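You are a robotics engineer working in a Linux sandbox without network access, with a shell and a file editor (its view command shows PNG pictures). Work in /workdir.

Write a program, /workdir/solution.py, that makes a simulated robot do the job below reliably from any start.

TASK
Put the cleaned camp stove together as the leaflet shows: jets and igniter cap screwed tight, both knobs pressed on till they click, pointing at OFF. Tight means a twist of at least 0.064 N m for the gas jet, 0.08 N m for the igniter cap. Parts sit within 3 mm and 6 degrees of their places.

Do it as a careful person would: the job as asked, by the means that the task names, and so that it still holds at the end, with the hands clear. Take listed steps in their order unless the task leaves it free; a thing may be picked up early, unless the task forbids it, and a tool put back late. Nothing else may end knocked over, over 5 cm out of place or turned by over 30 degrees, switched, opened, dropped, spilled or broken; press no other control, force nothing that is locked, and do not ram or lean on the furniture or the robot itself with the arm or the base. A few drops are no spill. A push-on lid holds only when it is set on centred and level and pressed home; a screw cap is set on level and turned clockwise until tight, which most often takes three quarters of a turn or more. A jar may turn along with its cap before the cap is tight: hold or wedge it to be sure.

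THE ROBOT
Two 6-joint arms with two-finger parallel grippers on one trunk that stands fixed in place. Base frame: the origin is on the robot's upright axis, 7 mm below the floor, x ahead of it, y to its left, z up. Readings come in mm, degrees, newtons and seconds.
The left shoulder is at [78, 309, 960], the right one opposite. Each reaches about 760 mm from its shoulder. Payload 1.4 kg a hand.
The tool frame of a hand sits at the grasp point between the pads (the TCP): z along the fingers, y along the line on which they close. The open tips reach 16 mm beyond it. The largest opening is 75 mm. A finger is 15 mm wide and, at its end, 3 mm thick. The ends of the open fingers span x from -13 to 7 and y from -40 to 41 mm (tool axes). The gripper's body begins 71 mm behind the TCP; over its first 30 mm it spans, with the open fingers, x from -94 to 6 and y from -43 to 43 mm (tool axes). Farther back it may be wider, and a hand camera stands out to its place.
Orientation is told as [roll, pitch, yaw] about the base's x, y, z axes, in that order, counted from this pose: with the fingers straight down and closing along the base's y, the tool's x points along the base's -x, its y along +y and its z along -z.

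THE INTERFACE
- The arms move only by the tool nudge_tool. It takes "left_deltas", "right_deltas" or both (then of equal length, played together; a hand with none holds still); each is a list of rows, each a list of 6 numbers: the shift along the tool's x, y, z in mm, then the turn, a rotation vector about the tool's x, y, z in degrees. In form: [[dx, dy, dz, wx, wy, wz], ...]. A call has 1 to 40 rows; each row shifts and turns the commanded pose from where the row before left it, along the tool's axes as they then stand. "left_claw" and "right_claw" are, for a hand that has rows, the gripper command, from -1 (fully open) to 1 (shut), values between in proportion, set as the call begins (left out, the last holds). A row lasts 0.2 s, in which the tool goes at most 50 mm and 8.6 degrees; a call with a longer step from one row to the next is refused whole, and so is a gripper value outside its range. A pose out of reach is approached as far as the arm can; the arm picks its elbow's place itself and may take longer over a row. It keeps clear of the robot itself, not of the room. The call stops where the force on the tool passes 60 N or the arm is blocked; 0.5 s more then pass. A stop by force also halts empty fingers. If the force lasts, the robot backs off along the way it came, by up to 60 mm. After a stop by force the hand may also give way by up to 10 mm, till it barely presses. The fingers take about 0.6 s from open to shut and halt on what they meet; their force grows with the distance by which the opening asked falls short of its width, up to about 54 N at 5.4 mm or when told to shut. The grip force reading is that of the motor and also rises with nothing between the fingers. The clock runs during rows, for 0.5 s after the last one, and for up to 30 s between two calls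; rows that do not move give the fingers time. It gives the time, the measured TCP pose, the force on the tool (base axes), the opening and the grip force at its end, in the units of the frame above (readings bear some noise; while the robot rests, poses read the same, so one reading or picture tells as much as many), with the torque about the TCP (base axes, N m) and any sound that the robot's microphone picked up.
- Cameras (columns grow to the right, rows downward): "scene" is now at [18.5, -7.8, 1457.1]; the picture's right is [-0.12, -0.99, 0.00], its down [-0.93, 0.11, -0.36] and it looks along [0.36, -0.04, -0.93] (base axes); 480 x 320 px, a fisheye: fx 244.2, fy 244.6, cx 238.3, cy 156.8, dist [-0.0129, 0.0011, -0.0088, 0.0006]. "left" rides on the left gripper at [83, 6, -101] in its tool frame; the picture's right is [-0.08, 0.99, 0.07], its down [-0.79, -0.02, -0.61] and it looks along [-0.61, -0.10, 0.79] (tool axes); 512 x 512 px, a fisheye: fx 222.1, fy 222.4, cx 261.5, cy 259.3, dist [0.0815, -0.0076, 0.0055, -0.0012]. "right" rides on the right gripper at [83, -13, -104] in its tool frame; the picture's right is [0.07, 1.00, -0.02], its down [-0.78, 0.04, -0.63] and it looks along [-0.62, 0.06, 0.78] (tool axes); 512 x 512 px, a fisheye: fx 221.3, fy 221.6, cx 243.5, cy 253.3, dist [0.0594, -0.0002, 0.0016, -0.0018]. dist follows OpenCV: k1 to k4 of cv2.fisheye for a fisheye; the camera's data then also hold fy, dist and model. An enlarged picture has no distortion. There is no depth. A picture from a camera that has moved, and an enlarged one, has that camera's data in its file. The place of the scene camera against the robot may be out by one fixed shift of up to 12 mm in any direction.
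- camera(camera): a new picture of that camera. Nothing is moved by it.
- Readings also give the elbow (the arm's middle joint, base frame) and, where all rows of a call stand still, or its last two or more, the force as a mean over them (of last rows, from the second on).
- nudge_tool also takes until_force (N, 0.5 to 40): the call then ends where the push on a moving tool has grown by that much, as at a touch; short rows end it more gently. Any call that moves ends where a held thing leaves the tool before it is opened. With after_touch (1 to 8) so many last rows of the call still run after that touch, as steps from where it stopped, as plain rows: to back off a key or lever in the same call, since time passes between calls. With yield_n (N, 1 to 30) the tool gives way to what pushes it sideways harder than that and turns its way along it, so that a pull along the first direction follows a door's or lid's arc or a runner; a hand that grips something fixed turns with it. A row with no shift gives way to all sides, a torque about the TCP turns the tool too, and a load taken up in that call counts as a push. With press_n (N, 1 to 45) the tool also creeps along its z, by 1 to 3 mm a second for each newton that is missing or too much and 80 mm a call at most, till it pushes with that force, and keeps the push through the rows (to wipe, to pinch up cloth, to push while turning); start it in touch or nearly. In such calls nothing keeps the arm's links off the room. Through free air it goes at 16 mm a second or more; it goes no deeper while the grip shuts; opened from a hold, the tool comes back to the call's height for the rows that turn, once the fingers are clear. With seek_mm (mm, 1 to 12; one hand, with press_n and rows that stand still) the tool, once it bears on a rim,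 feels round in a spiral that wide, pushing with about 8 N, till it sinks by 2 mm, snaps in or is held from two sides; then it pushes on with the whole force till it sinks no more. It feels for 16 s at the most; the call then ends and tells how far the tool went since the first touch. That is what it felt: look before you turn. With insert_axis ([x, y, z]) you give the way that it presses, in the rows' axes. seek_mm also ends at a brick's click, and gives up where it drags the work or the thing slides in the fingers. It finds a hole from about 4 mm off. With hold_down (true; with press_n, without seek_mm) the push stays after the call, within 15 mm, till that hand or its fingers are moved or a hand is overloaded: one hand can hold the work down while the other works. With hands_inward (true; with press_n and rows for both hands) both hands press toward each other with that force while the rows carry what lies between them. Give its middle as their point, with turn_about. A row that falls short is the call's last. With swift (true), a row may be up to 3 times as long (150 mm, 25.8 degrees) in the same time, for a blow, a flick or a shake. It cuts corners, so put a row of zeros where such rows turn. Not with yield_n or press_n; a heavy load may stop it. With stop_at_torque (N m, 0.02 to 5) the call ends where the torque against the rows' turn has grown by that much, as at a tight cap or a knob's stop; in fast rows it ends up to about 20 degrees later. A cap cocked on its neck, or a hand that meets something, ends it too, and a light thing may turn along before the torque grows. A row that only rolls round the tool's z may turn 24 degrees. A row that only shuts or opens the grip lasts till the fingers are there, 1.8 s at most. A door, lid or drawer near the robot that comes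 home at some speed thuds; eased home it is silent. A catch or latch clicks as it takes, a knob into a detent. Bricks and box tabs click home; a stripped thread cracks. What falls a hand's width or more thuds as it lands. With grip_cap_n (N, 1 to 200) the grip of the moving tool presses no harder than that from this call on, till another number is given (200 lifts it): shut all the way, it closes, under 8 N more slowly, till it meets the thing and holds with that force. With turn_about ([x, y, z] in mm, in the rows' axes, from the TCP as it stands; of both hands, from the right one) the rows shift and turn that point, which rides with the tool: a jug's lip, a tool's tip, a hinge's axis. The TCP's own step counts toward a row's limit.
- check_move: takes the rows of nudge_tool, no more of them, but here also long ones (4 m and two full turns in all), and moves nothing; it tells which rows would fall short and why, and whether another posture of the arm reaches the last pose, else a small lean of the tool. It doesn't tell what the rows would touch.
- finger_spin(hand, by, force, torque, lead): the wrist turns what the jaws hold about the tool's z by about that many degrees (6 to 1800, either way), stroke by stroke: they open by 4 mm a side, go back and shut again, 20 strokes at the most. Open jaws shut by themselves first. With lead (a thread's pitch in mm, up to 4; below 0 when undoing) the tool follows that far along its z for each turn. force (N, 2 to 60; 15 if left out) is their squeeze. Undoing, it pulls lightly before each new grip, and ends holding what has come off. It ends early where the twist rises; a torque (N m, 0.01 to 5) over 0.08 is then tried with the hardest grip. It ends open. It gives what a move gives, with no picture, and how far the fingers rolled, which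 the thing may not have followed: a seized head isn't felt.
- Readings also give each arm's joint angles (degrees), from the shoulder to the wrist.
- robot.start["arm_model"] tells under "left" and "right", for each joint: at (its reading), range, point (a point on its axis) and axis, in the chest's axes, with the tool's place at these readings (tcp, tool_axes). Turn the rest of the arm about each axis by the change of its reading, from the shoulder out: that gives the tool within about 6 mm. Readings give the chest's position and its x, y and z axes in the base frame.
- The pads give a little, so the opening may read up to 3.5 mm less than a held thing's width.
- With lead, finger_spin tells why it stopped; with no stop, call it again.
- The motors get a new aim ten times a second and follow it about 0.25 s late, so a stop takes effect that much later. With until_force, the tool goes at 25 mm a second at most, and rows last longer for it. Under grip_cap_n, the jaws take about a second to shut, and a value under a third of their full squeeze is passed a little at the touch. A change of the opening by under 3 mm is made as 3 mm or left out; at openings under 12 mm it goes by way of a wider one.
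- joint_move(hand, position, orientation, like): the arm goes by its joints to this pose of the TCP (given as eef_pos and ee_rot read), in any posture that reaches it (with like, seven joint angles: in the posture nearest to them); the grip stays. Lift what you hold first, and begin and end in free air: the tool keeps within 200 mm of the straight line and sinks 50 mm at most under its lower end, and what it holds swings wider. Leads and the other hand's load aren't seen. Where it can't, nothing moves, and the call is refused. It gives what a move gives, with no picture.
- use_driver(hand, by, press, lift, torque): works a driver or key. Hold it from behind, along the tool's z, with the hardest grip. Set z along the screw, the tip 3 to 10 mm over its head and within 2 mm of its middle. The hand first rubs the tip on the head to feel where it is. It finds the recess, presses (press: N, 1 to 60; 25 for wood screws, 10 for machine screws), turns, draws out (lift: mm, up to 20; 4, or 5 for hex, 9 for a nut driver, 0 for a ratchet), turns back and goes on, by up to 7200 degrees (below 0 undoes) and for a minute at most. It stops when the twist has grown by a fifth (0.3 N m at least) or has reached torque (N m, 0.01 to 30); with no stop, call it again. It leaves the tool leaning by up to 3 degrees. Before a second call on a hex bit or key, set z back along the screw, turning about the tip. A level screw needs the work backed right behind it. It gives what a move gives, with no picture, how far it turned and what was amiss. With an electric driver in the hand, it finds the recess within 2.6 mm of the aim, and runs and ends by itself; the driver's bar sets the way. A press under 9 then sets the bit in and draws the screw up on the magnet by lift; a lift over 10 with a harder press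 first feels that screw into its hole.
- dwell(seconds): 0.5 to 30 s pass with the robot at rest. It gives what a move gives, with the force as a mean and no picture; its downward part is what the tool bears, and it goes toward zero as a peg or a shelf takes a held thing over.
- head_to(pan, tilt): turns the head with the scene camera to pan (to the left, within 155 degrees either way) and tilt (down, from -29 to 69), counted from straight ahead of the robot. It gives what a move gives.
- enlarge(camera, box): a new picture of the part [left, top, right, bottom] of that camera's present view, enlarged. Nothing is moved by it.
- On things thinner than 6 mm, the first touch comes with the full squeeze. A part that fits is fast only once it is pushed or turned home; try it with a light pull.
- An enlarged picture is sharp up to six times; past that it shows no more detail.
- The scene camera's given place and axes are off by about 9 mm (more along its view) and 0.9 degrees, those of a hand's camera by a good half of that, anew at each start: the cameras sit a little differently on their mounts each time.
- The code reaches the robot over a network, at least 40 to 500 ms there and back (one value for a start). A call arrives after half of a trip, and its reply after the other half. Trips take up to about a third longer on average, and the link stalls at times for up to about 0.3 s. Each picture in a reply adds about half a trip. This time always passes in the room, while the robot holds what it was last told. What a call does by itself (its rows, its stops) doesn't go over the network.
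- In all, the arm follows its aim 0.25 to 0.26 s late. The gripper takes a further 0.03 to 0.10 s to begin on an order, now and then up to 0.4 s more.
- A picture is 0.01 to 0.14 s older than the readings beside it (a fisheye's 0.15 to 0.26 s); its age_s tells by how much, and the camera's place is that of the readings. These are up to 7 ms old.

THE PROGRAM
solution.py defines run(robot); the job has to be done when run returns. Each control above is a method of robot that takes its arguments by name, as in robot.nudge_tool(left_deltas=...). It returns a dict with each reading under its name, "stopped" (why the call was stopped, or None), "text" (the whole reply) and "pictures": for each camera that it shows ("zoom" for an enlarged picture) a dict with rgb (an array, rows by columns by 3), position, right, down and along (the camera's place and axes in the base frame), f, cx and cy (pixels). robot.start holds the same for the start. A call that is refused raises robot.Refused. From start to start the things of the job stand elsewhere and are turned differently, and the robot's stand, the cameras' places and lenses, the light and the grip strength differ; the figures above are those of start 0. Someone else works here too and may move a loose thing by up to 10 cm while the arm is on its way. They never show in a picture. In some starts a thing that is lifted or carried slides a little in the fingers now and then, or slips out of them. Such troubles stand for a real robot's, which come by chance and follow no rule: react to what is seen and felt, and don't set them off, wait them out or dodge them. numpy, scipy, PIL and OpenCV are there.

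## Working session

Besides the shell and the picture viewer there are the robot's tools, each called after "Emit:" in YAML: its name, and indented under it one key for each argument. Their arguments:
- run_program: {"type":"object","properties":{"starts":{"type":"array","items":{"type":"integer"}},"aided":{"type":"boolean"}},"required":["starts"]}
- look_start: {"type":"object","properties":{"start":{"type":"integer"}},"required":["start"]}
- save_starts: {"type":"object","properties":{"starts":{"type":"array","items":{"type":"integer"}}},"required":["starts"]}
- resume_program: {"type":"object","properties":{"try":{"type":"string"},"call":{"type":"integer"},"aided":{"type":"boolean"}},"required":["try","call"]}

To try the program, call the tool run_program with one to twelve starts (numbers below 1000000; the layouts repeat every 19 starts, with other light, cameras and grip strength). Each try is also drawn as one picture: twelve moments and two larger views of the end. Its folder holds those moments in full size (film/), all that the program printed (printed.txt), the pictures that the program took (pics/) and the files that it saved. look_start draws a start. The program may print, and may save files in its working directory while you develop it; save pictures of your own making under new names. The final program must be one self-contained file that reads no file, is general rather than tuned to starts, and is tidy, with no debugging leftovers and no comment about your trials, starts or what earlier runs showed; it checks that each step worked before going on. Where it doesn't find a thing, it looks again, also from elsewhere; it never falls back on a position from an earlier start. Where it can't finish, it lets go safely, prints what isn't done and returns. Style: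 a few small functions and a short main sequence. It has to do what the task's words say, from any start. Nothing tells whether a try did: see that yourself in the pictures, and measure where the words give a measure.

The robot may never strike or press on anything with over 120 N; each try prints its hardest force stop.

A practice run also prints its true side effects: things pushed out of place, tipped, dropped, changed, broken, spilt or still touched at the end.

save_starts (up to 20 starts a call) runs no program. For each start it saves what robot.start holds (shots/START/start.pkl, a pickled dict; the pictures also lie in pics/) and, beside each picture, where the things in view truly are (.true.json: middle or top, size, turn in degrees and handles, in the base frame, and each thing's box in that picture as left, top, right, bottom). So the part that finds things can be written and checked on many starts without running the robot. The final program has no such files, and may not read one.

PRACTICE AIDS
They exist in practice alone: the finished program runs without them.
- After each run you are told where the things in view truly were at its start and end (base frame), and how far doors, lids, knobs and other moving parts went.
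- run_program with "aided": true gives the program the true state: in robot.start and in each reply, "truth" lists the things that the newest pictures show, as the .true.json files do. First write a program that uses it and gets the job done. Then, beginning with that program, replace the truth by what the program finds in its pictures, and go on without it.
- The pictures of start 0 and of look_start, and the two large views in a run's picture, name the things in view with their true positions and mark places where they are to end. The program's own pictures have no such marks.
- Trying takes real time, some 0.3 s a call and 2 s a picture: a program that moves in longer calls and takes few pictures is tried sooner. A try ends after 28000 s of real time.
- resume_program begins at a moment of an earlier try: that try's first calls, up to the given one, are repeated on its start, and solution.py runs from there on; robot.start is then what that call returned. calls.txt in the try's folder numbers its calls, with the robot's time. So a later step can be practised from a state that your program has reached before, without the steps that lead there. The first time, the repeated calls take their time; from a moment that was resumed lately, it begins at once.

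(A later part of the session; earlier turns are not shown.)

```bash
cd /workdir && cat src/g_job.py; cat dev/x_dev.py dev/x_a.py
```

```text
# ----------------------------------------------------------------- the job

REACH = 620  # the farthest from a shoulder's upright axis that a hand can work


def pull_stove(bench, way):
    """Draw the stove along by the well of its nearer burner."""
    x, _, bore, _, _ = min(BURNERS.values(), key=lambda burner: apply(bench.stove, (burner[0], 0, 0))[0])
    well, opening = apply(bench.stove, (x, 0, 0)), 2 * bore + 22
    arm, pose = easiest_reach(bench.arms, well, (opening - 8, opening), bench.obstacles())
    grasp = inv(bench.stove) @ pose
    log("PULL", arm.name, tool_numbers(pose), way)
    travel(bench, arm, shift(0, 0, 35) @ pose, opening=opening)
    trace_stove(bench, [arm.wide_view()], well)
    arm.move(shift(0, 0, 28) @ bench.stove @ grasp, bench.stove @ grasp, step=5)
    arm.glide(arm.pushing(arm.aim, -6 * UP), 3)
    arm.follow([], rest=3, opening=0)
    arm.shove(way, lift=0.35)
    arm.release(opening, 35)


def push_stove(bench, way):
    """Push the stove along with the fingertips against its near end."""
    middle = apply(bench.stove, (0, -25, -24))
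    to_end = 165 / abs(unit(way) @ bench.stove[:3, 0])
    yaws = bearing(way) + np.arange(-10, 11, 5)
    arm, pose = easiest_reach(bench.arms, middle - (to_end + 20) * unit(way), (30, 30), bench.obstacles(), yaws, [40])
    log("PUSH", arm.name, tool_numbers(pose), way)
    travel(bench, arm, pose, opening=30)
    arm.move(shift(*18 * unit(way)) @ pose, step=5)
    arm.shove(way, lift=-0.05)
    arm.move(shift(*-25 * unit(way)) @ arm.pose, step=10)


def bring_within_reach(bench):
    """Draw the stove towards the robot, just so far that a hand can work at each of its places."""
    def workable(stove):
        homes = np.array([at(stove @ part.home) for part in bench.parts if part.screwed])
        supports = np.concatenate([apply(stove @ part.home, part.shape.skin) for part in bench.parts])
        return np.min([arm.span(homes) for arm in bench.arms], axis=0).max() < REACH and bench.headroom(supports) > 20

    for _ in range(4):
        for arm in bench.arms:
            calibrate(arm, bench.stove)
        pull = next((pull for pull in range(0, 160, 4) if workable(shift(-pull) @ bench.stove)), 0)
        if pull <= 8:
            return
        pull_stove(bench, np.array([-pull - 6.0, 0, 0]))
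        survey(bench)
    raise Trouble("the stove does not come within reach")


def return_stove(bench, place):
    """Push the stove back to where it stood."""
    for _ in range(3):
        survey(bench)
        way = (place - at(bench.stove)) * (1, 1, 0)
        if norm(way) < 30:
            return
        push_stove(bench, way)
    raise Trouble("the stove is not back in its place")


def fetch(bench, part):
    """Bring a part to its home, by way of stopovers if need be, and keep hold of it. Tells whether it was loose."""
    for detour in (2, 20, np.inf):
        transfer = plan_transfer(bench, part, detour)
        grip(bench, part, transfer.arm, transfer.grasp)
        if not lift(bench, part):
            return False
        if transfer.spot is None:
            seat(bench, part, transfer.turn)
            return True
        set_down(bench, part, transfer.spot @ transfer.turn)


def install(bench, part):
    """Put a part on, fasten it and check how it sits."""
    loose = fetch(bench, part)
    if part.screwed:
        screw(bench, part)
    let_go(part)
    inspect(bench, part, at_home=True)
    if part.kind == "gas knob" and loose and misplacement(bench, part)[2] < 4:
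        press_on(bench, part)
        inspect(bench, part, at_home=True)
    aside, above, askew = misplacement(bench, part)
    log("LEFT", part.name, rel(bench, part))
    if np.hypot(aside, max(above, 0)) > 2.6 or askew >= 4:
        raise Trouble(f"the {part.name} sits badly")


def put_back(bench, part):
    """Empty the hand safely."""
    if part.arm is None:
        return
    if part.arm.holds(part) and part.arm.reading("finger_force") > 15:
        with suppress(Trouble):
            set_down(bench, part, free_spot(bench, part, yaw_of(part.pose), [part.arm]))
    let_go(part)


def assemble(bench):
    for part in sorted(bench.parts, key=lambda part: (list(KINDS).index(part.kind), -at(bench.stove @ part.home)[0])):
        if part.done: continue
        for tries_left in reversed(range(4)):
            save(bench)
            try:
                install(bench, part)
                part.done = True
                break
            except Trouble as trouble:
                log("TROUBLE", trouble)
                put_back(bench, part)
                if not tries_left:
                    raise
                survey(bench)


def run(robot):
    bench = Bench(robot)
    try:
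        for arm in bench.arms:
            arm.halt()
        survey(bench)
        place = at(bench.stove)
        bring_within_reach(bench)
        sort_twins(bench)
        assemble(bench)
        return_stove(bench, place)
    except (Trouble, robot.Refused) as trouble:
        undone = ", ".join(part.name for part in bench.parts if not part.done)
        print(f"Stopped because {trouble}. Not put on: {undone or 'nothing'}.")
        with suppress(Trouble, robot.Refused):
            bench.clear()
# ---- development harness
import pickle,sys,os,time,json
np.set_printoptions(precision=2,suppress=True,linewidth=200)
LOGF=open('log.txt','w'); os.makedirs('dbg',exist_ok=True)
def log(*a): print(f'[{DEV.n} t{DEV.t:.0f}]',*a,file=LOGF,flush=True)
class DEV: n=0; t=0; k=0; truth={}; robot=None; depth=0; sc=[]
class Spy:
    def __init__(s,robot): s.r=robot; s.start=robot.start; s.Refused=robot.Refused; DEV.robot=s
    def __getattr__(s,name):
        f=getattr(s.r,name)
        def g(**kw):
            try: r=f(**kw)
            except s.Refused as e: log('REFUSED',name,str(e)[:300]); raise
            DEV.n+=1; DEV.t=r.get('time_s',DEV.t)
            if r.get('truth'): DEV.truth=r['truth']
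            if name not in('camera','enlarge'):
                extra=[l for l in r['text'].split('\n') if l and not l.startswith(('time_s','left_','right_','chest','head pan','left joints','right joints','stops so far'))]
                if extra: log('  TEXT',name,' / '.join(extra)[:400])
            return r
        return g
def true_pose(t):
    n=t['name']; P=shift(t['centre'][0],t['centre'][1],t['foot_top_z'][0])@spin(t['yaw'])
    if n=='camp stove': return P@shift(0,18.3,50)
    if 'head' in n: return P@shift(-3.5,-3.5,0)
    return P
def truth(name,near=None):
    c=[t for t in DEV.truth if t['name'].endswith(name)]
    return true_pose(min(c,key=lambda t:0 if near is None else norm(at(true_pose(t))-near))) if c else None
def draw(view,items,col=(255,0,255)):
    img=np.uint8(np.clip(view.rgb,0,255))[...,::-1].copy()
    for shape,pose in items:
        p,w=shape.outline(apply(inv(pose),at(view.pose))); P=apply(pose,p); W=w@pose[:3,:3].T
        ok=view.covers(view.project(P))&~view.blocked(P); P,W=P[ok],W[ok]
        uv=view.project(P); t=unit(view.project(P+.05*W)-uv)*1.0
        for u,d in zip(uv,t): cv2.line(img,tuple(np.round((u-d)*16).astype(int)),tuple(np.round((u+d)*16).astype(int)),col,1,cv2.LINE_AA,4)
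    return img
def spied(f):
    def g(views,shape,pose,*a,**k):
        DEV.depth+=1
        try: P,sc=f(views,shape,pose,*a,**k)
        finally: DEV.depth-=1
        if not DEV.depth:
            DEV.k+=1; DEV.sc.append(sc); who=sys._getframe(1).f_code.co_name
            log(f'  fit#{DEV.k}',who,f'{sc:.2f}',untwist(about(-at(pose),P@inv(pose))))
            for i,v in enumerate(views):
                im=draw(v,[(shape,P)]); cv2.putText(im,f'{DEV.k} c{DEV.n} {who} {sc:.2f}',(4,16),0,.55,(0,255,255),2); cv2.imwrite(f'dbg/{DEV.k:04d}_{i}.jpg',im)
        return P,sc
    return g
fit=spied(fit); hunt=spied(hunt)
def plain(o): return {k:v for k,v in vars(o).items() if isinstance(v,(np.ndarray,float,int,bool,dict)) or v is None}
def dump(objs,**extra): pickle.dump(([plain(o) for o in objs],extra),open(f'state_{DEV.n}.pkl','wb')); log('STATE',DEV.n)
def restore(objs,path):
    d,extra=pickle.load(open(path,'rb')); DEV.n=int(path.split('_')[-1][:-4])
    for o,x in zip(objs,d): vars(o).update(x)
    return extra
def error(part,pose):
    T=truth(part.kind,at(pose))
    if T is None: return None
    e=np.r_[at(pose)-at(T),wrap(yaw_of(pose)-yaw_of(T),part.period) if part.period else 0,tilt_of(pose)]
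    return e.round(1)
def save(bench,**extra): dump(bench.arms+[bench.head],stove=bench.stove,trays=bench.trays,leaflet=bench.leaflet,parts=[(p.pose,p.done,p.arm and bench.arms.index(p.arm)) for p in bench.parts],**extra)
def load(robot,run,n):
    path=f'/workdir/runs/{run}'; robot.start=pickle.load(open(path+'/start.pkl','rb')); pickle.dump(robot.start,open('start.pkl','wb'))
    b=Bench(robot); x=restore(b.arms+[b.head],f'{path}/state_{n}.pkl'); b.stove=x['stove']; b.trays=x['trays']; b.leaflet=x.get('leaflet')
    for p,(pose,d,a) in zip(b.parts,x['parts']): p.pose=pose; p.done=d; p.arm=None if a is None else b.arms[a]
    return b,x
def anchor(b,stove):
    T=truth('camp stove')
    if T is None: return stove
    b.head.correction=T@inv(stove)@b.head.correction; return T
def quiet(f):
    def g(*a,**k):
        DEV.depth+=1
        try: return f(*a,**k)
        finally: DEV.depth-=1
    return g
spot=quiet(spot)
def rel(b,p,turn=np.eye(4)):
    T=truth(p.kind,at(p.pose)); S=truth('camp stove')
    g=untwist(inv(b.stove@p.home)@p.pose@inv(turn))
    return f'gap {g.round(1)} true {untwist(inv(S@p.home)@T).round(1)[[0,1,2,5]] if T is not None and S is not None else None} sc {np.array(DEV.sc[-2:])}'
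def ft(a): return f"F {a.reading('force')} M {a.reading('moment')} lag {(a.sent-a.read).round(2)} open {a.opening} ff {a.reading('finger_force')}"
_run=run
def run(robot):
    pickle.dump(robot.start,open('start.pkl','wb')); _run(Spy(robot))
```

Emit:
run_program:
  starts: [2,10]
  aided: true

```text
start 2: the program ran to its end; ended at 1443 s after 740 calls; force stops 0; side effects: none; picture: runs/033_start2/film.png
truly, at the start (base frame, mm): camp stove middle [641.0, -65.0, 781.0], turned -162.0 degrees; small burner head middle [584.0, 240.0, 759.0], turned 65.0 degrees; small flame ring middle [514.0, 200.0, 759.0], turned -112.0 degrees; small burner cap middle [504.0, 296.0, 756.0], turned -90.0 degrees; pan support middle [717.0, 229.0, 775.0], turned 98.0 degrees; large burner head middle [558.0, -351.0, 759.0], turned -29.0 degrees; large flame ring middle [479.0, -447.0, 759.0], turned 29.0 degrees; large burner cap middle [480.0, -373.0, 756.0], turned -5.0 degrees; pan support middle [696.0, -362.0, 775.0], turned -85.0 degrees; gas jet middle [595.0, 141.0, 756.0], turned -27.0 degrees; gas knob middle [518.0, 134.0, 762.0], turned -89.0 degrees; gas jet middle [542.0, -277.0, 756.0], turned -20.0 degrees; gas knob middle [479.0, -265.0, 762.0], turned -165.0 degrees; igniter cap middle [552.0, 295.0, 758.0], turned -57.0 degrees
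truly, at the end (base frame, mm): camp stove middle [636.0, -62.0, 781.0], turned -168.0 degrees; small burner head middle [716.0, -68.0, 804.0], turned -169.0 degrees; small flame ring middle [720.0, -63.0, 818.0], turned -134.0 degrees; small burner cap middle [720.0, -63.0, 831.0], turned -147.0 degrees; pan support middle [560.0, -97.0, 820.0], turned 12.0 degrees; large burner head middle [557.0, -102.0, 804.0], turned -169.0 degrees; large flame ring middle [559.0, -98.0, 818.0], turned 110.0 degrees; large burner cap middle [559.0, -98.0, 831.0], turned 36.0 degrees; pan support middle [720.0, -64.0, 820.0], turned -78.0 degrees; gas knob middle [699.0, 40.0, 807.0], turned -168.0 degrees; gas knob middle [538.0, 7.0, 807.0], turned -168.0 degrees; igniter cap middle [618.0, 23.0, 803.0], turned -88.0 degrees; beige parts tray middle [609.0, -364.0, 750.0], turned -88.0 degrees

start 10: the program ran to its end; ended at 1005 s after 659 calls; force stops 0; side effects: none; picture: runs/033_start10/film.png
truly, at the start (base frame, mm): camp stove middle [624.0, -59.0, 793.0], turned 1.0 degrees; small burner head middle [514.0, 254.0, 771.0], turned -8.0 degrees; small flame ring middle [432.0, 335.0, 771.0], turned 110.0 degrees; small burner cap middle [451.0, 270.0, 768.0], turned 175.0 degrees; pan support middle [650.0, 238.0, 787.0], turned -117.0 degrees; large burner head middle [572.0, -327.0, 771.0], turned -2.0 degrees; large flame ring middle [485.0, -314.0, 771.0], turned 71.0 degrees; large burner cap middle [496.0, -394.0, 768.0], turned -122.0 degrees; pan support middle [685.0, -337.0, 787.0], turned -12.0 degrees; gas jet middle [535.0, 189.0, 768.0], turned 22.0 degrees; gas knob middle [453.0, 175.0, 774.0], turned 49.0 degrees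; gas knob middle [470.0, -237.0, 774.0], turned -153.0 degrees; igniter cap middle [515.0, 321.0, 770.0], turned 138.0 degrees; beige parts tray middle [574.0, 255.0, 762.0], turned -92.0 degrees
truly, at the end (base frame, mm): camp stove middle [533.0, -62.0, 793.0], turned 3.0 degrees; small burner head middle [453.0, -43.0, 816.0], turned 2.0 degrees; small flame ring middle [449.0, -47.0, 830.0], turned 106.0 degrees; small burner cap middle [450.0, -47.0, 843.0], turned 150.0 degrees; pan support middle [449.0, -46.0, 832.0], turned -87.0 degrees; large burner head middle [616.0, -36.0, 816.0], turned 2.0 degrees; large flame ring middle [613.0, -39.0, 830.0], turned 96.0 degrees; large burner cap middle [614.0, -39.0, 843.0], turned -87.0 degrees; pan support middle [613.0, -39.0, 832.0], turned 3.0 degrees; gas knob middle [455.0, -153.0, 819.0], turned 4.0 degrees; gas knob middle [618.0, -145.0, 819.0], turned 3.0 degrees; igniter cap middle [537.0, -149.0, 815.0], turned 114.0 degrees; beige parts tray middle [600.0, -332.0, 762.0], turned -91.0 degrees; beige parts tray middle [574.0, 255.0, 762.0], turned -92.0 degrees
Stopped because stopped in row 5 (right hand): the arm was blocked (hand on something outside); the commanded pose is now the measured one. Not put on: nothing.
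```

```bash
cd /workdir && for r in 033_start2 033_start10; do echo == $r; cat runs/$r/log.txt | grep "PLAN\|TROUBLE\|LEFT\|TEXT\|PULL\|PUSH\|snap\|tight\|shove" | cut -c1-220; done
```

```text
== 033_start2
[43 t82] PULL right [ 565.4  -108.93  810.43   -0.    -20.     20.  ] [-102.    0.    0.]
[50 t98] shove 4 [-6.32  4.49  2.19] F [ 9.3  1.6 -1. ] M [-0.04 -0.02  0.07] lag [ 0.79 -1.21  1.62  5.89 -1.63  0.83] open 50.7 ff 54.9
[51 t100] shove 5.3 [-8.8   5.14  2.57] F [10.7  1.6 -2.5] M [-0.04  0.01  0.04] lag [ 1.15 -1.03  1.28  9.37 -1.92  1.06] open 50.7 ff 55.0
[52 t102] shove 7.2 [-14.53   6.02   2.43] F [10.5  0.4 -2.2] M [ 0.02 -0.05  0.08] lag [ 1.21 -1.2   1.91 10.55 -2.78  0.48] open 50.7 ff 55.3
[53 t103] shove 8.6 [-23.73   6.26   2.56] F [12.9  1.9 -3.1] M [-0.08 -0.17 -0.07] lag [ 1.29 -1.2   2.27 11.22 -3.29  0.2 ] open 50.7 ff 55.1
[54 t105] shove 9.4 [-35.66   6.66   2.97] F [11.1  1.4 -5. ] M [-0.03 -0.3  -0.18] lag [ 1.28 -0.87  1.97 11.55 -3.7  -0.11] open 50.7 ff 55.0
[55 t107] shove 9.9 [-48.57   6.18   2.68] F [11.3  0.4 -2.9] M [-0.07 -0.24 -0.14] lag [ 1.41 -0.87  2.1  11.75 -3.77 -0.  ] open 50.7 ff 54.8
[56 t109] shove 10.2 [-64.4    5.76   2.78] F [ 9.7  0.7 -1.7] M [-0.05 -0.22 -0.09] lag [ 1.38 -0.8   2.27 11.25 -3.91 -0.15] open 50.6 ff 54.2
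[57 t111] shove 10.1 [-79.22   5.59   2.96] F [10.5  0.8 -1.7] M [-0.02 -0.21 -0.14] lag [ 1.38 -0.76  2.3  11.19 -3.52 -0.09] open 50.6 ff 55.0
[58 t112] shove 10.1 [-94.9    5.15   3.3 ] F [10.2  1.1 -1.8] M [-0.11 -0.16 -0.1 ] lag [ 1.36 -0.65  2.34 10.84 -3.72 -0.1 ] open 50.4 ff 54.3
[59 t114] shove 10.0 [-108.84    5.      3.25] F [11.   1.4 -2.3] M [-0.11 -0.12 -0.28] lag [ 1.44 -0.52  2.1  11.29 -3.88 -0.2 ] open 50.4 ff 54.1
[115 t198] PLAN small gas jet right 7.2 7.2 [ 537. -279.  771.    0.  -35.    2.] HOME [623. -75. 821.   0. -35.  43.]
[165 t315] tight 1130 gap [-0.1 -0.1 -0.   0.   0.2  0.1] true [   0.2    0.6   -0.2 -172. ] sc [0.55 0.71]
[169 t322] LEFT small gas jet gap [-0.2 -0.1 -0.1 -0.   0.3  0. ] true [   0.2    0.6   -0.2 -172. ] sc [0.39 0.65]
[169 t322] PLAN large gas jet left 4.6 4.6 [588. 142. 771.  -0. -35.  -5.] HOME [ 465. -103.  821.    0.  -35.  -17.]
[216 t435] tight 1110 gap [-0.7  0.5 -0.1  0.   0.1 -0. ] true [  0.2  -0.3  -0.2 127. ] sc [0.68 0.7 ]
[220 t440] LEFT large gas jet gap [-0.2  0.   0.1  0.   0.2  0. ] true [  0.2  -0.3  -0.2 127. ] sc [0.66 0.68]
[220 t440] PLAN small burner head left inf 10.4 [584. 235. 770.   0.   0.  96.] STOPOVER [404. -13. 817.   0.   0. -90.]
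[232 t471] TROUBLE the left hand is held up on its way
[256 t485] PLAN small burner head left inf 9.9 [565. 239. 771.  -0. -10.  88.] STOPOVER [ 403.  -12.  816.    0.  -10. -100.]
[276 t544] PLAN small burner head right 5.8 5.8 [399. -18. 816.   0. -35.  80.] HOME [622. -75. 816.   0. -35.  33.]
[299 t587] LEFT small burner head gap [ 0.3  0.5 -0.2 -0.5 -0.3 -0.5] true [ 0.9  2.3  0.  -0. ] sc [0.53 0.53]
[299 t587] PLAN large burner head right 5.3 4.7 [ 555. -354.  771.    0.   -5.   31.] STOPOVER [ 537. -306.  771.    0.   -5.  -60.]
[313 t626] PLAN large burner head right 1.7 1.7 [ 536. -308.  770.    0.    0.   70.] HOME [ 475. -105.  816.    0.   -1.   23.]
[339 t672] LEFT large burner head gap [-0.6  0.7 -0.7 -0.2 -0.3 -0.7] true [-0.6 -0.3  0.  -1. ] sc [0.6  0.68]
[339 t672] PLAN small flame ring left inf 6.8 [512. 200. 774.  -0.  -5.  -7.] STOPOVER [393. -15. 820.  -0.  -5. -40.]
[358 t711] PLAN small flame ring right 4.2 4.2 [386. -13. 820.  -0. -35.  10.] HOME [623. -73. 835.  -0. -35.  23.]
[381 t752] LEFT small flame ring gap [-1.1 -0.2 -1.4  0.2 -0.2 -0.1] true [ 0.2  0.6 -0.7 34. ] sc [0.55 0.65]
[381 t752] PLAN large flame ring right 1.9 1.9 [ 481. -450.  773.    0.    0.  -48.] HOME [ 475. -107.  833.   -0.   -1.   32.]
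[405 t798] LEFT large flame ring gap [ 0.3  0.3 -2.   0.  -0.6 -0. ] true [  1.3   0.4  -0.7 -82. ] sc [0.59 0.66]
[405 t798] PLAN small burner cap left inf 9.9 [501. 297. 769.  -0.  -5.   5.] STOPOVER [393. -15. 815.   0.  -5. -60.]
[422 t838] PLAN small burner cap right 5.9 5.9 [385. -15. 815.   0. -35.  10.] HOME [622. -73. 847.  -0. -35.  23.]
[449 t891] LEFT small burner cap gap [-1.7 -0.7 -0.7 -0.2  0.9  0. ] true [-1.  -0.2 -0.7 21. ] sc [0.53 0.53]
[449 t891] PLAN large burner cap right 0.8 0.8 [ 481. -375.  769.    0.   -5.   -9.] HOME [ 483. -108.  845.   -0.   -6.   33.]
[481 t949] LEFT large burner cap gap [ 0.9 -0.8 -1.3 -0.1  0.1  0. ] true [   0.9   -1.5   -0.7 -156. ] sc [0.59 0.7 ]
[481 t949] PLAN small pan support right 3.0 3.0 [ 644. -368.  793.    0.  -30.    5.] HOME [572. -81. 840.  -0. -30.  13.]
[513 t1014] LEFT small pan support gap [ 0.1 -0.6 -1.  -0.1 -0.3 -0.1] true [ 1.1  0.4  0.  89. ] sc [0.59 0.64]
[513 t1014] PLAN large pan support left 4.1 4.1 [659. 220. 793.   0. -40.   8.] HOME [455. -51. 838.   0. -40. -78.]
[540 t1064] LEFT large pan support gap [ 0.1 -0.1 -0.7 -0.1  0.  -0.1] true [ -0.1  -1.3   0.  180. ] sc [0.71 0.69]
[540 t1064] PLAN igniter cap left 3.2 3.2 [546. 296. 771.  -0. -25.  -5.] HOME [522.  17. 818.  -0. -25. -37.]
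[564 t1114]   TEXT nudge_tool left hand out of reach, approached as far as the arm can: row 1 (row 1: the arm can't take that pose from this posture; short by 5.0 mm and 1.0 degrees)
[565 t1115] TROUBLE a pose was out of reach
[580 t1126] PLAN igniter cap left 3.7 3.7 [524.  19. 818.   0. -30. -57.] HOME [518.  17. 818.  -0. -30. -37.]
[604 t1210]   TEXT nudge_tool stopped in row 18 (left hand): the held thing left the tool; the commanded pose is now the measured one
[614 t1223] tight 1080 gap [-0.4 -0.3  0.  -0.2  0.1  0.4] true [-1.2  0.4  0.  80. ] sc [0.65 0.65]
[618 t1228] LEFT igniter cap gap [ 0.2 -0.4  0.2 -0.1 -0.   1.1] true [-1.2  0.4  0.  80. ] sc [0.68 0.68]
[618 t1228] PLAN small gas knob left 8.6 7.2 [516. 135. 770.   0.  -5. -68.] STOPOVER [478. 304. 770.   0.  -5. -70.]
[632 t1264] PLAN small gas knob left 4.3 4.3 [472. 301. 770.   0. -35.  20.] HOME [598.  44. 817.   0. -35. -56.]
[667 t1323]   TEXT nudge_tool heard: snap
[667 t1323] snap at 12 F [ 0.7  0.4 10.8] M [-0.04 -0.02 -0.03] lag [-0.    5.3   2.97  8.28  0.   -0.02] open 0.0 ff 40.1
[671 t1327] LEFT small gas knob gap [ 1.  -1.   1.  -0.1 -0.1  0.8] true [-0.4  1.1  0.   0. ] sc [0.68 0.69]
[671 t1327] PLAN large gas knob right 3.9 3.9 [ 480. -267.  770.   -0.   -5.   95.] HOME [442.  -4. 815.  -0.  -5.  94.]
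[700 t1382]   TEXT nudge_tool heard: snap
[700 t1382] snap at 12 F [ 2.   3.  11.1] M [-0.13  0.12 -0.01] lag [-0.36  3.59  1.88  0.84  0.62 -0.29] open 0.0 ff 40.6
[704 t1386] LEFT large gas knob gap [ 0.2 -0.2  0.5  0.  -0.   1. ] true [-0.7  0.4  0.   0. ] sc [0.65 0.67]
[714 t1393] PUSH right [344.01 -72.45 785.52   0.   -40.    12.52] [101.43   4.46   0.  ]
[718 t1409] shove 4 [ 2.39 -3.43 -0.29] F [-15.5  -4.8  10.1] M [-0.15 -0.33 -0.22] lag [-2.06  1.65 -2.13 -6.    1.89 -0.69] open 30.2 ff 0.1
[719 t1411] shove 5.9 [ 2.83 -3.96 -0.11] F [-17.4  -3.   12.1] M [-0.15 -0.28 -0.2 ] lag [-2.57  1.62 -2.37 -8.67  2.63 -1.03] open 30.2 ff 0.0
[720 t1412] shove 8.1 [ 3.59 -4.52  0.44] F [-19.4  -3.2  10.9] M [-0.11 -0.27 -0.15] lag [ -2.84   0.82  -2.67 -11.07   3.69  -1.14] open 30.2 ff 0.0
[721 t1414] shove 10.2 [ 4.82 -5.12  1.14] F [-20.7  -3.8  10.9] M [-0.08 -0.27 -0.02] lag [ -2.98   0.3   -3.06 -13.27   4.97  -1.11] open 30.2 ff 0.0
[722 t1416] shove 12.3 [ 5.69 -5.55  1.92] F [-21.8  -4.   11. ] M [-0.12 -0.26 -0.07] lag [ -3.27   0.17  -3.64 -15.29   6.07  -1.17] open 30.2 ff 0.0
[723 t1418] shove 14.4 [27.39 -8.99  3.85] F [-12.5  -4.2  -0.1] M [0.06 0.19 0.21] lag [ -1.77  -1.37  -3.41 -13.58   5.59   0.19] open 30.3 ff 0.0
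[724 t1420] shove 13.5 [45.17 -7.25  1.33] F [-15.5  -1.4   4.3] M [-0.09 -0.17 -0.02] lag [ -2.35  -0.4   -2.9  -13.53   3.47   0.06] open 30.2 ff 0.1
[725 t1422] shove 13.0 [64.36 -5.44  1.19] F [-13.5  -3.4   2.7] M [-0.16  0.01  0.05] lag [ -2.01  -0.52  -2.76 -13.03   3.51  -0.33] open 30.4 ff 0.6
[726 t1424] shove 12.4 [64.67 -7.1   1.17] F [-24.2  -5.3  10.4] M [-0.09 -0.41 -0.35] lag [ -3.08   1.36  -4.19 -15.83   3.16  -1.42] open 30.2 ff 0.1
[727 t1426] shove 14.6 [85.61 -8.48  2.86] F [-14.6  -3.6  -0.2] M [0.02 0.07 0.07] lag [ -1.83  -1.13  -3.68 -14.77   4.33   0.17] open 30.3 ff 0.0
[728 t1427] shove 13.7 [102.95  -5.65   0.64] F [-17.8  -3.6   3.1] M [-0.02 -0.21 -0.11] lag [ -2.3   -0.49  -3.43 -14.06   2.61  -0.44] open 30.3 ff 0.0
== 033_start10
[42 t66] PULL right [537.86 -44.35 822.46  -0.   -25.    30.  ] [-90.   0.   0.]
[49 t77] shove 4 [-2.84  1.06  1.78] F [ 9.  -0.3 -4. ] M [0.36 0.38 0.38] lag [ 1.64 -1.47  1.55  5.88 -1.52  1.44] open 42.8 ff 57.5
[50 t79] shove 5.8 [-3.84  1.25  1.55] F [ 9.4 -1.  -4.9] M [0.32 0.31 0.17] lag [ 2.09 -1.51  1.49  9.06 -2.22  1.78] open 42.8 ff 57.7
[51 t80] shove 7.9 [-4.54  1.34  1.84] F [15.8 -0.4 -5.3] M [0.34 0.46 0.3 ] lag [ 2.48 -1.37  1.29 11.82 -3.2   2.06] open 42.8 ff 58.4
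[52 t82] shove 10.1 [-5.44  1.33  1.33] F [10.2 -3.3 -6.9] M [0.41 0.33 0.28] lag [ 2.87 -1.55  1.62 14.01 -4.16  2.42] open 42.8 ff 58.0
[53 t83] shove 12.2 [-5.94  1.63  1.61] F [18.3  0.5 -7.2] M [0.27 0.33 0.29] lag [ 3.28 -1.64  1.92 16.33 -5.04  2.71] open 42.8 ff 57.9
[54 t85] shove 14.4 [-6.73  1.82  1.59] F [20.9  0.1 -7.3] M [0.31 0.41 0.3 ] lag [ 3.65 -1.6   1.9  18.88 -6.03  3.05] open 42.8 ff 58.4
[55 t86] shove 16.5 [-7.43  1.81  1.39] F [20.8 -0.6 -8.1] M [0.25 0.07 0.3 ] lag [ 4.05 -1.81  2.36 20.96 -7.03  3.32] open 42.8 ff 57.9
[56 t88] shove 18.6 [-11.91   1.55   1.25] F [22.3 -1.  -9. ] M [ 0.36 -0.07  0.16] lag [ 4.26 -1.79  2.61 22.34 -8.08  3.53] open 42.8 ff 58.3
[57 t90] shove 20.2 [-25.08   0.08   1.19] F [20.9 -0.1 -6.6] M [-0.05 -0.35 -0.12] lag [ 4.09 -1.08  1.82 22.85 -9.44  3.4 ] open 42.8 ff 58.1
[58 t91] shove 20.5 [-34.66  -0.35   1.28] F [23.5 -1.2 -8.5] M [ 0.16 -0.12  0.12] lag [ 4.4  -1.27  2.24 22.92 -9.66  3.67] open 42.8 ff 58.0
[59 t93] shove 21.3 [-46.32  -0.99   1.3 ] F [23.7 -0.1 -7.8] M [ 0.05 -0.16  0.1 ] lag [  4.44  -1.43   2.91  22.5  -10.4    3.76] open 42.8 ff 58.2
[60 t94] shove 21.8 [-60.25  -2.67   0.55] F [18.7 -2.2 -6. ] M [-0.14 -0.5  -0.07] lag [  4.59  -1.08   2.36  22.91 -10.77   3.96] open 42.8 ff 58.2
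[61 t96] shove 22.0 [-72.61  -2.91   0.84] F [23.4 -0.3 -6. ] M [ 0.16 -0.26  0.12] lag [  4.71  -1.01   2.4   23.18 -10.88   3.98] open 42.7 ff 58.2
[62 t98] shove 22.4 [-87.04  -3.17   1.12] F [24.3  0.5 -7.9] M [-0.01 -0.12  0.06] lag [  4.65  -0.91   2.58  22.73 -11.81   3.8 ] open 42.7 ff 57.7
[63 t99] shove 22.4 [-100.86   -3.62    0.82] F [23.5 -2.3 -6.6] M [ 0.27 -0.1   0.15] lag [  4.72  -1.34   3.5   21.53 -11.66   3.83] open 42.7 ff 58.0
[119 t162] PLAN large gas jet right 5.0 5.0 [ 550. -255.  779.    0.  -40.    8.] HOME [610. -45. 829.   0. -40.  42.]
[173 t265] tight 1150 gap [ 0.8  0.5 -0.2 -0.2 -0.2 -0.1] true [  1.1   0.4  -0.2 111. ] sc [0.61 0.7 ]
[177 t269] LEFT large gas jet gap [ 0.7  0.5 -0.3 -0.  -0.2 -0.2] true [  1.1   0.4  -0.2 111. ] sc [0.61 0.71]
[177 t269] PLAN small gas jet left 6.4 6.4 [535. 191. 780.  -0. -25.  -2.] HOME [448. -42. 833.   1. -25. -38.]
[220 t367] tight 1170 gap [ 0.3  0.3 -0.1  0.1 -0.   0. ] true [  0.9   1.   -0.2 -19. ] sc [0.66 0.63]
[224 t371] LEFT small gas jet gap [ 0.3  0.4  0.6  0.3 -0.2  0.4] true [  0.9   1.   -0.2 -18. ] sc [0.67 0.7 ]
[224 t371] PLAN large burner head right 3.7 3.7 [ 564. -334.  780.    0.  -35.   18.] HOME [608. -44. 823.   1. -34.  22.]
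[249 t410] LEFT large burner head gap [ 0.6  0.5 -0.7 -0.   0.1 -0.4] true [-0.3 -0.2  0.  -1. ] sc [0.66 0.6 ]
[249 t410] PLAN small burner head left 3.9 3.9 [510. 252. 780.   0. -20.  12.] HOME [448. -46. 827.   0. -20.  23.]
[274 t446] LEFT small burner head gap [-0.2  0.5 -0.7  0.1  0.3 -0.3] true [-0.5  1.4  0.  -1. ] sc [0.54 0.54]
[274 t446] PLAN large flame ring right 3.9 3.9 [ 479. -315.  783.   -0.  -35.   -2.] HOME [609. -42. 844.   0. -35.  22.]
[297 t475] LEFT large flame ring gap [ 0.8  0.3 -1.4 -0.1  0.1 -0. ] true [ 0.  -0.6 -0.7 93. ] sc [0.69 0.68]
[297 t475] PLAN small flame ring left 3.0 3.0 [433. 338. 783.   0. -20.   8.] HOME [449. -45. 846.   0. -20.   2.]
[320 t504] LEFT small flame ring gap [ 0.   0.1 -1.3  0.1  0.4 -0. ] true [ -0.1   1.   -0.7 102. ] sc [0.64 0.66]
[320 t504] PLAN large burner cap right 3.9 3.9 [ 489. -394.  777.    0.  -40.  -12.] HOME [609. -41. 854.   0. -40.  22.]
[347 t537] LEFT large burner cap gap [-0.6 -0.1 -0.3  0.7 -1.6  0. ] true [  0.1   0.4  -0.7 -90. ] sc [0.53 0.52]
[347 t537] PLAN small burner cap left 2.3 2.3 [451. 272. 778.   0. -20.  -3.] HOME [450. -44. 858.   0. -20. -28.]
[368 t564] LEFT small burner cap gap [ 0.1 -0.4 -0.7 -0.1 -0.2 -0. ] true [  0.9   1.   -0.7 147. ] sc [0.66 0.61]
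[368 t564] PLAN large pan support right 3.6 3.6 [ 632. -327.  802.    0.  -35.  -12.] HOME [561. -39. 849.   0. -35.   2.]
[381 t584]   TEXT nudge_tool stopped in row 6 (right hand): the held thing left the tool; the commanded pose is now the measured one
[382 t585] TROUBLE stopped in row 6 (right hand): the held thing left the tool; the commanded pose is now the measured one
[399 t592] PLAN large pan support right 3.3 3.3 [ 527. -320.  803.   -0.  -30.    0.] HOME [561. -42. 848.   0. -30.   2.]
[425 t630] LEFT large pan support gap [-0.4  0.8 -0.7  0.3  0.3  0. ] true [0.1 0.4 0.  0. ] sc [0.67 0.66]
[425 t630] PLAN small pan support left 3.2 3.2 [606. 263. 803.  -0. -25. -27.] HOME [399. -48. 849.   0. -25.   2.]
[448 t664] LEFT small pan support gap [-1.1  1.5  0.6  0.1  0.2  0.1] true [ -0.   2.   0. -90.] sc [0.65 0.67]
[448 t664] PLAN igniter cap left inf 7.2 [514. 323. 781.  -0. -30.   7.] STOPOVER [ 400. -152.  825.    0.  -30.  -40.]
[462 t689] PLAN igniter cap right 3.9 3.9 [ 400. -154.  825.   -0.  -15.  -20.] HOME [ 536. -150.  826.    0.  -15.    2.]
[501 t778] tight 1170 gap [-0.6  0.5 -0.1  0.1 -0.1 -0. ] true [ -0.6   0.6   0.  111. ] sc [0.66 0.65]
[505 t782] LEFT igniter cap gap [-0.3  0.1  0.2  0.3 -0.1  0.1] true [ -0.6   0.6   0.  111. ] sc [0.58 0.47]
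[505 t782] PLAN large gas knob right inf 7.3 [ 471. -238.  777.    0.    0.  -63.] STOPOVER [ 470. -317.  777.    0.    0.   30.]
[506 t792] TROUBLE the right hand is held up on its way
[520 t802] PLAN large gas knob right inf 8.7 [ 476. -240.  769.    0.    0.  -83.] STOPOVER [ 418. -156.  814.    0.    0.   70.]
[534 t840] PLAN large gas knob right 6.1 6.1 [ 412. -162.  815.    0.  -40.   60.] HOME [ 621. -154.  815.    0.  -40.   62.]
[579 t899]   TEXT nudge_tool heard: snap
[579 t899] snap at 36 F [-4.7 -1.4 34.4] M [-0.11 -0.3  -0.05] lag [ 0.36 13.05  7.48 12.72 -1.07  0.47] open 0.0 ff 44.4
[583 t902] LEFT large gas knob gap [-0.6  0.1  0.7  0.2  0.3 -0.4] true [-0.5  0.3  0.   0. ] sc [0.71 0.68]
[583 t902] PLAN small gas knob right 7.4 7.4 [456. 173. 770.  -0. -40.  47.] HOME [ 449. -153.  824.   -0.  -40.    2.]
[628 t964]   TEXT nudge_tool heard: snap
[628 t964] snap at 36 F [-0.6 -0.2 33.2] M [-0.16 -0.05  0.04] lag [-0.02  9.69  5.36 -4.57  0.   -0.08] open 0.0 ff 44.1
[632 t967] LEFT small gas knob gap [-0.2  1.3  1.1 -0.7  0.1  1.2] true [0.3 0.9 0.  1. ] sc [0.69 0.73]
[642 t971] PUSH right [346.75 -80.17 787.04   0.   -40.     2.98] [85.97  4.48  0.  ]
[646 t984] shove 4 [ 0.66 -0.96 -0.48] F [-17.3  -1.   12.8] M [-0.2  -0.74 -0.39] lag [-2.25  1.56 -2.09 -6.53  1.34 -1.08] open 29.8 ff 0.3
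[647 t985] shove 6.2 [ 0.97 -1.16  0.27] F [-17.1  -0.5   9. ] M [-0.21 -0.54 -0.33] lag [-2.4   0.97 -2.34 -9.32  2.91 -1.14] open 29.8 ff 0.0
[648 t987] shove 8.4 [ 1.76 -0.97  0.84] F [-18.   -0.2   7.2] M [-0.12 -0.7  -0.38] lag [ -2.6    0.1   -2.8  -11.49   4.09  -1.1 ] open 29.8 ff 0.1
[649 t988] shove 10.5 [ 2.26 -0.98  1.19] F [-21.1   0.8   7.8] M [-0.14 -0.8  -0.44] lag [ -2.74   0.01  -3.35 -13.67   5.42  -1.23] open 29.8 ff 0.1
[650 t990] shove 12.7 [ 2.75 -0.88  1.18] F [-24.5   0.1   8.7] M [-0.17 -0.76 -0.48] lag [ -3.03  -0.17  -3.88 -15.76   6.45  -1.29] open 29.8 ff 0.1
[651 t992] shove 14.8 [ 3.25 -0.78  1.48] F [-25.3  -0.7   7. ] M [-0.25 -0.62 -0.47] lag [ -3.35  -0.32  -4.32 -18.03   7.38  -1.41] open 29.8 ff 0.2
[652 t993] shove 17.0 [ 3.43 -0.78  1.69] F [-28.3  -2.7   6.9] M [-0.07 -0.87 -0.52] lag [ -3.72  -0.41  -4.95 -20.11   8.21  -1.7 ] open 29.8 ff 0.1
[653 t995] shove 19.2 [ 4.22 -0.79  2.07] F [-29.5  -2.3   6.6] M [-0.12 -0.87 -0.58] lag [ -3.92  -0.57  -5.39 -22.34   9.29  -1.85] open 29.8 ff 0.1
[654 t996] shove 21.4 [ 4.61 -0.79  2.27] F [-33.3  -3.2   5.9] M [-0.1  -0.88 -0.61] lag [ -4.26  -0.63  -6.07 -24.28  10.19  -1.93] open 29.8 ff 0.0
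[655 t998] shove 23.6 [ 5.3  -0.79  2.47] F [-32.8  -0.3   7. ] M [-0.22 -0.86 -0.59] lag [ -4.51  -0.8   -6.53 -26.49  11.19  -2.06] open 29.6 ff 0.0
[656 t999] shove 25.7 [ 5.79 -0.8   2.57] F [-36.2  -3.    7. ] M [-0.18 -0.95 -0.62] lag [ -4.85  -0.92  -7.17 -28.48  12.05  -2.23] open 29.8 ff 0.1
[657 t1001]   TEXT nudge_tool stopped in row 5 (right hand): the arm was blocked (hand on something outside); the commanded pose is now the measured one
```

View /workdir/runs/033_start10/film.png

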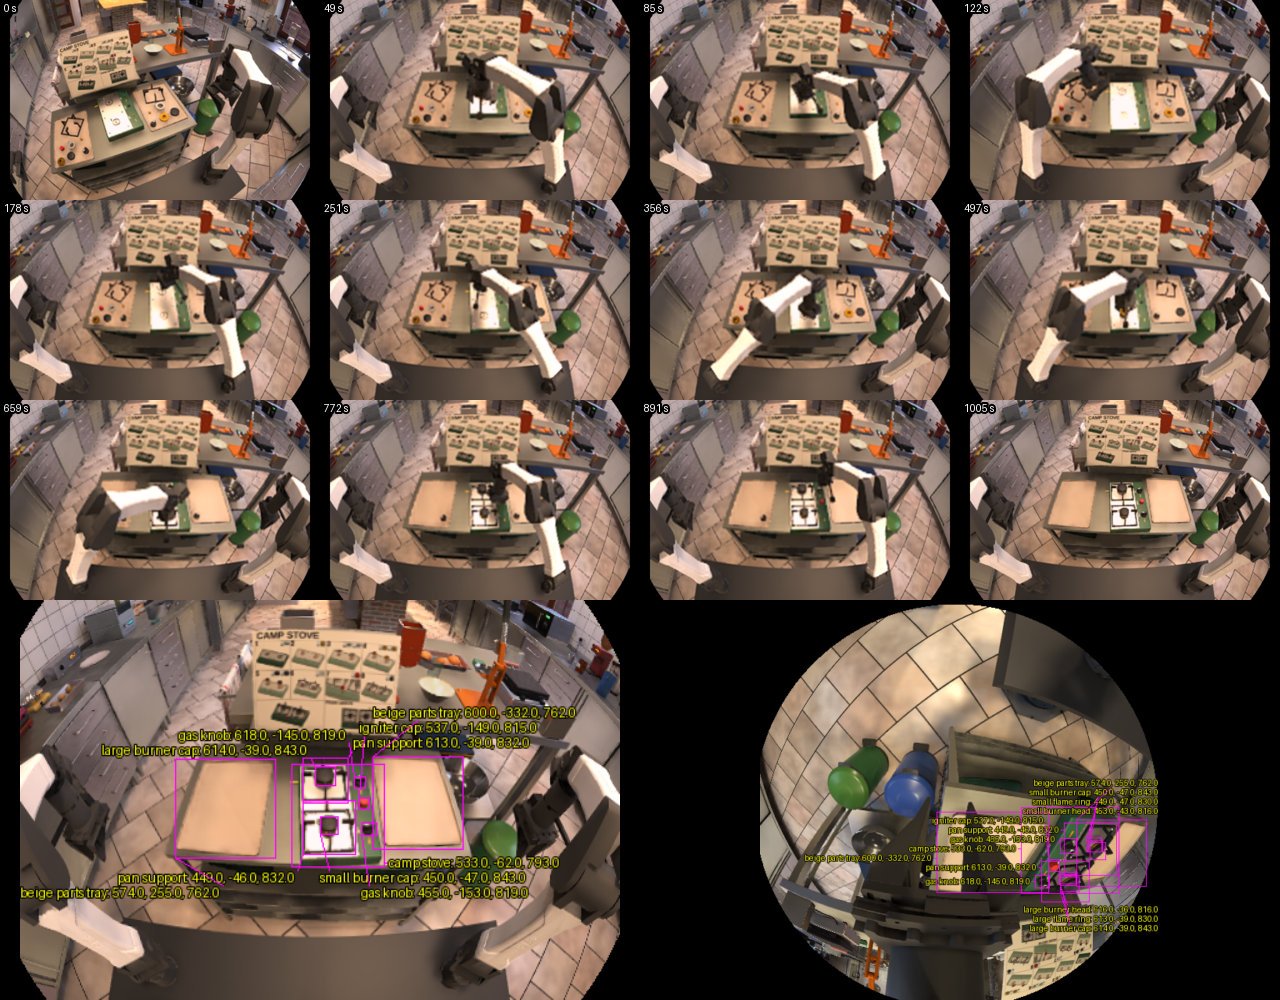

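```bash
cd /workdir && cat dev/R; dev/R 033_start2 220 258 | cut -c1-200; echo; dev/R 033_start10 503 522 | cut -c1-200; sed -n '228,240p' runs/033_start2/calls.txt | cut -c1-300; sed -n '503,510p' runs/033_start10/calls.txt | cut -c1-300
```

```text
#!/bin/bash
# R run from to : log lines between calls
awk -F'[][ ]' -v a=$2 -v b=$3 '$2>=a && $2<=b' runs/$1/log.txt | sed 's/  */ /g; s/\[ /[/g; s/ \]/]/g' | cut -c1-${4:-200}
[220 t440] fit#90 attempt 0.66 [-0.04 0.02 -0.33 -0.52 -0.16 0.09]
[220 t440] fit#91 trace_part 0.68 [0.2 0.04 0.06 0.03 -0.2 0.04]
[220 t440] LEFT large gas jet gap [-0.2 0. 0.1 0. 0.2 0.] true [0.2 -0.3 -0.2 127.] sc [0.66 0.68]
[220 t440] STATE 220
[220 t440] PLAN small burner head left inf 10.4 [584. 235. 770. 0. 0. 96.] STOPOVER [404. -13. 817. 0. 0. -90.]
[223 t457] fit#92 trace_part 0.57 [1.79 1.25 1.14 0.48 -0.64 -0.81]
[223 t457] fit#93 trace_part 0.57 [1.85 1.32 1.07 0.6 -0.84 -0.81]
[226 t462] fit#94 trace_part 0.59 [-0.48 1.29 -0.19 0.18 -0.19 0.17]
[226 t462] fit#95 trace_part 0.59 [-0.47 1.33 -0.22 0.26 -0.24 0.19]
[226 t462] seen small burner head [0.1 2.4 0.8 0.6 0.3] to go [-0.01 -0.69 3.25]
[228 t465] fit#96 trace_part 0.60 [-0.04 -0.75 0.03 0.2 -0.16 0.01]
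[228 t465] seen small burner head [0. 1.6 0.9 0.6 0.3] to go [0.32 0.42 1.58]
[231 t469] fit#97 trace_part 0.56 [-0.72 -0.63 0.45 0.17 -0.03 0.03]
[231 t469] fit#98 trace_part 0.56 [-0.69 -0.6 0.43 0.3 -0.12 0.02]
[231 t469] held 46.1 [0.1 1.6 2.6 0. 1.] rose [-2.76 0.85 23.27]
[232 t471] TROUBLE the left hand is held up on its way
[240 t485] fit#99 find_stove 0.20 [18.67 -0.95 -13.76 -0.04 -0.8 1.38]
[240 t485] fit#100 find_stove 0.70 [18.44 5.88 -6.71 0.05 0.29 0.72]
[240 t485] stove [np.float64(0.2), np.float64(0.7)]
[241 t485] fit#101 find_oblong 0.49 [1.92 -0.62 0. -0. -0.01 -0.47]
[242 t485] fit#102 find_oblong 0.71 [7.41 2.18 -0.01 -0.03 0.03 -0.77]
[243 t485] fit#103 find_oblong 0.76 [7.1 -2. -0. 0.03 0.02 0.27]
[246 t485] fit#104 find_part 0.65 [-0.07 -0.04 -0. -0. 0. -0.16]
[246 t485] again igniter cap 0.65 [-1.3 0.8 -0. 0. 0.]
[247 t485] fit#105 find_part 0.71 [-0.1 0.05 0. -0.17 -0.01 0.]
[247 t485] again small pan support 0.71 [2. -0.9 -0. -0.1 0.2]
[248 t485] fit#106 find_part 0.71 [-0.26 -0.11 -0.02 -0.08 0.06 -0.01]
[248 t485] again large pan support 0.71 [-2. -0.3 -0. 0.4 0.1]
[249 t485] fit#107 find_part 0.66 [-0.06 0.04 -0. 0. -0. 0.22]
[249 t485] again large flame ring 0.66 [1.9 -2.8 -0. 0. 0.]
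[250 t485] fit#108 find_part 0.71 [-0.05 0. -0. -0. 0.01 -1.23]
[250 t485] again small flame ring 0.71 [-1.2 1.2 -0. 0. 0.]
[251 t485] fit#109 find_part 0.74 [-0.06 0.03 0. 0. 0. -0.17]
[251 t485] again large burner cap 0.74 [1.5 -2.3 -0. 0. 0.]
[252 t485] fit#110 find_part 0.71 [-0.06 -0.07 -0. -0. 0. -0.36]
[252 t485] again small burner cap 0.71 [-2.2 0.7 -0. 0. 0.]
[253 t485] fit#111 find_part 0.75 [-0.08 -0.03 0. -0. -0. 0.25]
[253 t485] again small gas knob 0.75 [-0.7 0.5 -0. 1. 0.]
[254 t485] fit#112 find_part 0.68 [-0.14 0.04 0. -0. -0. 0.83]
[254 t485] again large gas knob 0.68 [1.2 -1.4 -0. -0.1 0.]
[255 t485] fit#113 find_part 0.58 [-0.07 0.04 -0. 0. 0.01 0.02]
[255 t485] again large burner head 0.58 [2.7 -1.5 -0. 0.4 0.]
[256 t485] fit#114 find_part 0.61 [4.28 -2.42 0. -0.01 0. 0.31]
[256 t485] again small burner head 0.61 [-1.9 -0.4 -0. 0.5 0.]
[256 t485] STATE 256
[256 t485] PLAN small burner head left inf 9.9 [565. 239. 771. -0. -10. 88.] STOPOVER [403. -12. 816. 0. -10. -100.]

[505 t782] fit#213 attempt 0.65 [-1.34 1.57 -0.11 -0.33 0.15 0.44]
[505 t782] fit#214 trace_part 0.58 [-0.31 0.04 0.23 0.26 -0.05 0.09]
[505 t782] fit#215 trace_part 0.47 [-0.21 -0.83 3.67 10.09 0.07 0.08]
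[505 t782] LEFT igniter cap gap [-0.3 0.1 0.2 0.3 -0.1 0.1] true [-0.6 0.6 0. 111.] sc [0.58 0.47]
[505 t782] STATE 505
[505 t782] PLAN large gas knob right inf 7.3 [471. -238. 777. 0. 0. -63.] STOPOVER [470. -317. 777. 0. 0. 30.]
[506 t792] TROUBLE the right hand is held up on its way
[513 t802] fit#216 find_stove 0.71 [7.91 -1.09 -5.93 -1.06 -0.46 0.44]
[513 t802] fit#217 find_stove 0.21 [-17.78 -3.5 -28.77 2.04 -0.23 0.52]
[513 t802] stove [np.float64(0.71), np.float64(0.21)]
[514 t802] fit#218 find_oblong 0.71 [-3.49 1.38 -0.01 0.01 0.02 -0.32]
[515 t802] fit#219 find_oblong 0.72 [2.07 1.32 0.01 0.03 -0.01 -1.17]
[516 t802] fit#220 find_oblong 0.77 [2.54 -2.29 0.01 -0. -0.05 0.06]
[519 t802] fit#221 find_part 0.73 [4.66 1.82 0.01 0. 0. -0.53]
[519 t802] again small gas knob 0.73 [7.5 3.5 -11.2 -1.7 0.]
[520 t802] fit#222 find_part 0.74 [5.23 -2.73 0.01 0. -0. 0.14]
[520 t802] again large gas knob 0.74 [6.3 -3.1 -11.2 0.4 0.]
[520 t802] STATE 520
[520 t802] PLAN large gas knob right inf 8.7 [476. -240. 769. 0. 0. -83.] STOPOVER [418. -156. 814. 0. 0. 70.]
228 464.9 s enlarge
229 466.8 s nudge_tool
230 468.6 s nudge_tool
231 469.0 s enlarge
232 471.3 s nudge_tool
233 473.4 s nudge_tool
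234 474.7 s nudge_tool
235 477.5 s nudge_tool
236 483.6 s nudge_tool
237 484.9 s head_to
238 485.2 s camera
239 485.8 s enlarge
240 486.9 s enlarge
503 782.1 s nudge_tool
504 782.2 s camera
505 782.3 s enlarge
506 791.5 s nudge_tool
507 792.5 s nudge_tool
508 795.6 s nudge_tool
509 800.6 s nudge_tool
510 801.7 s head_to
```

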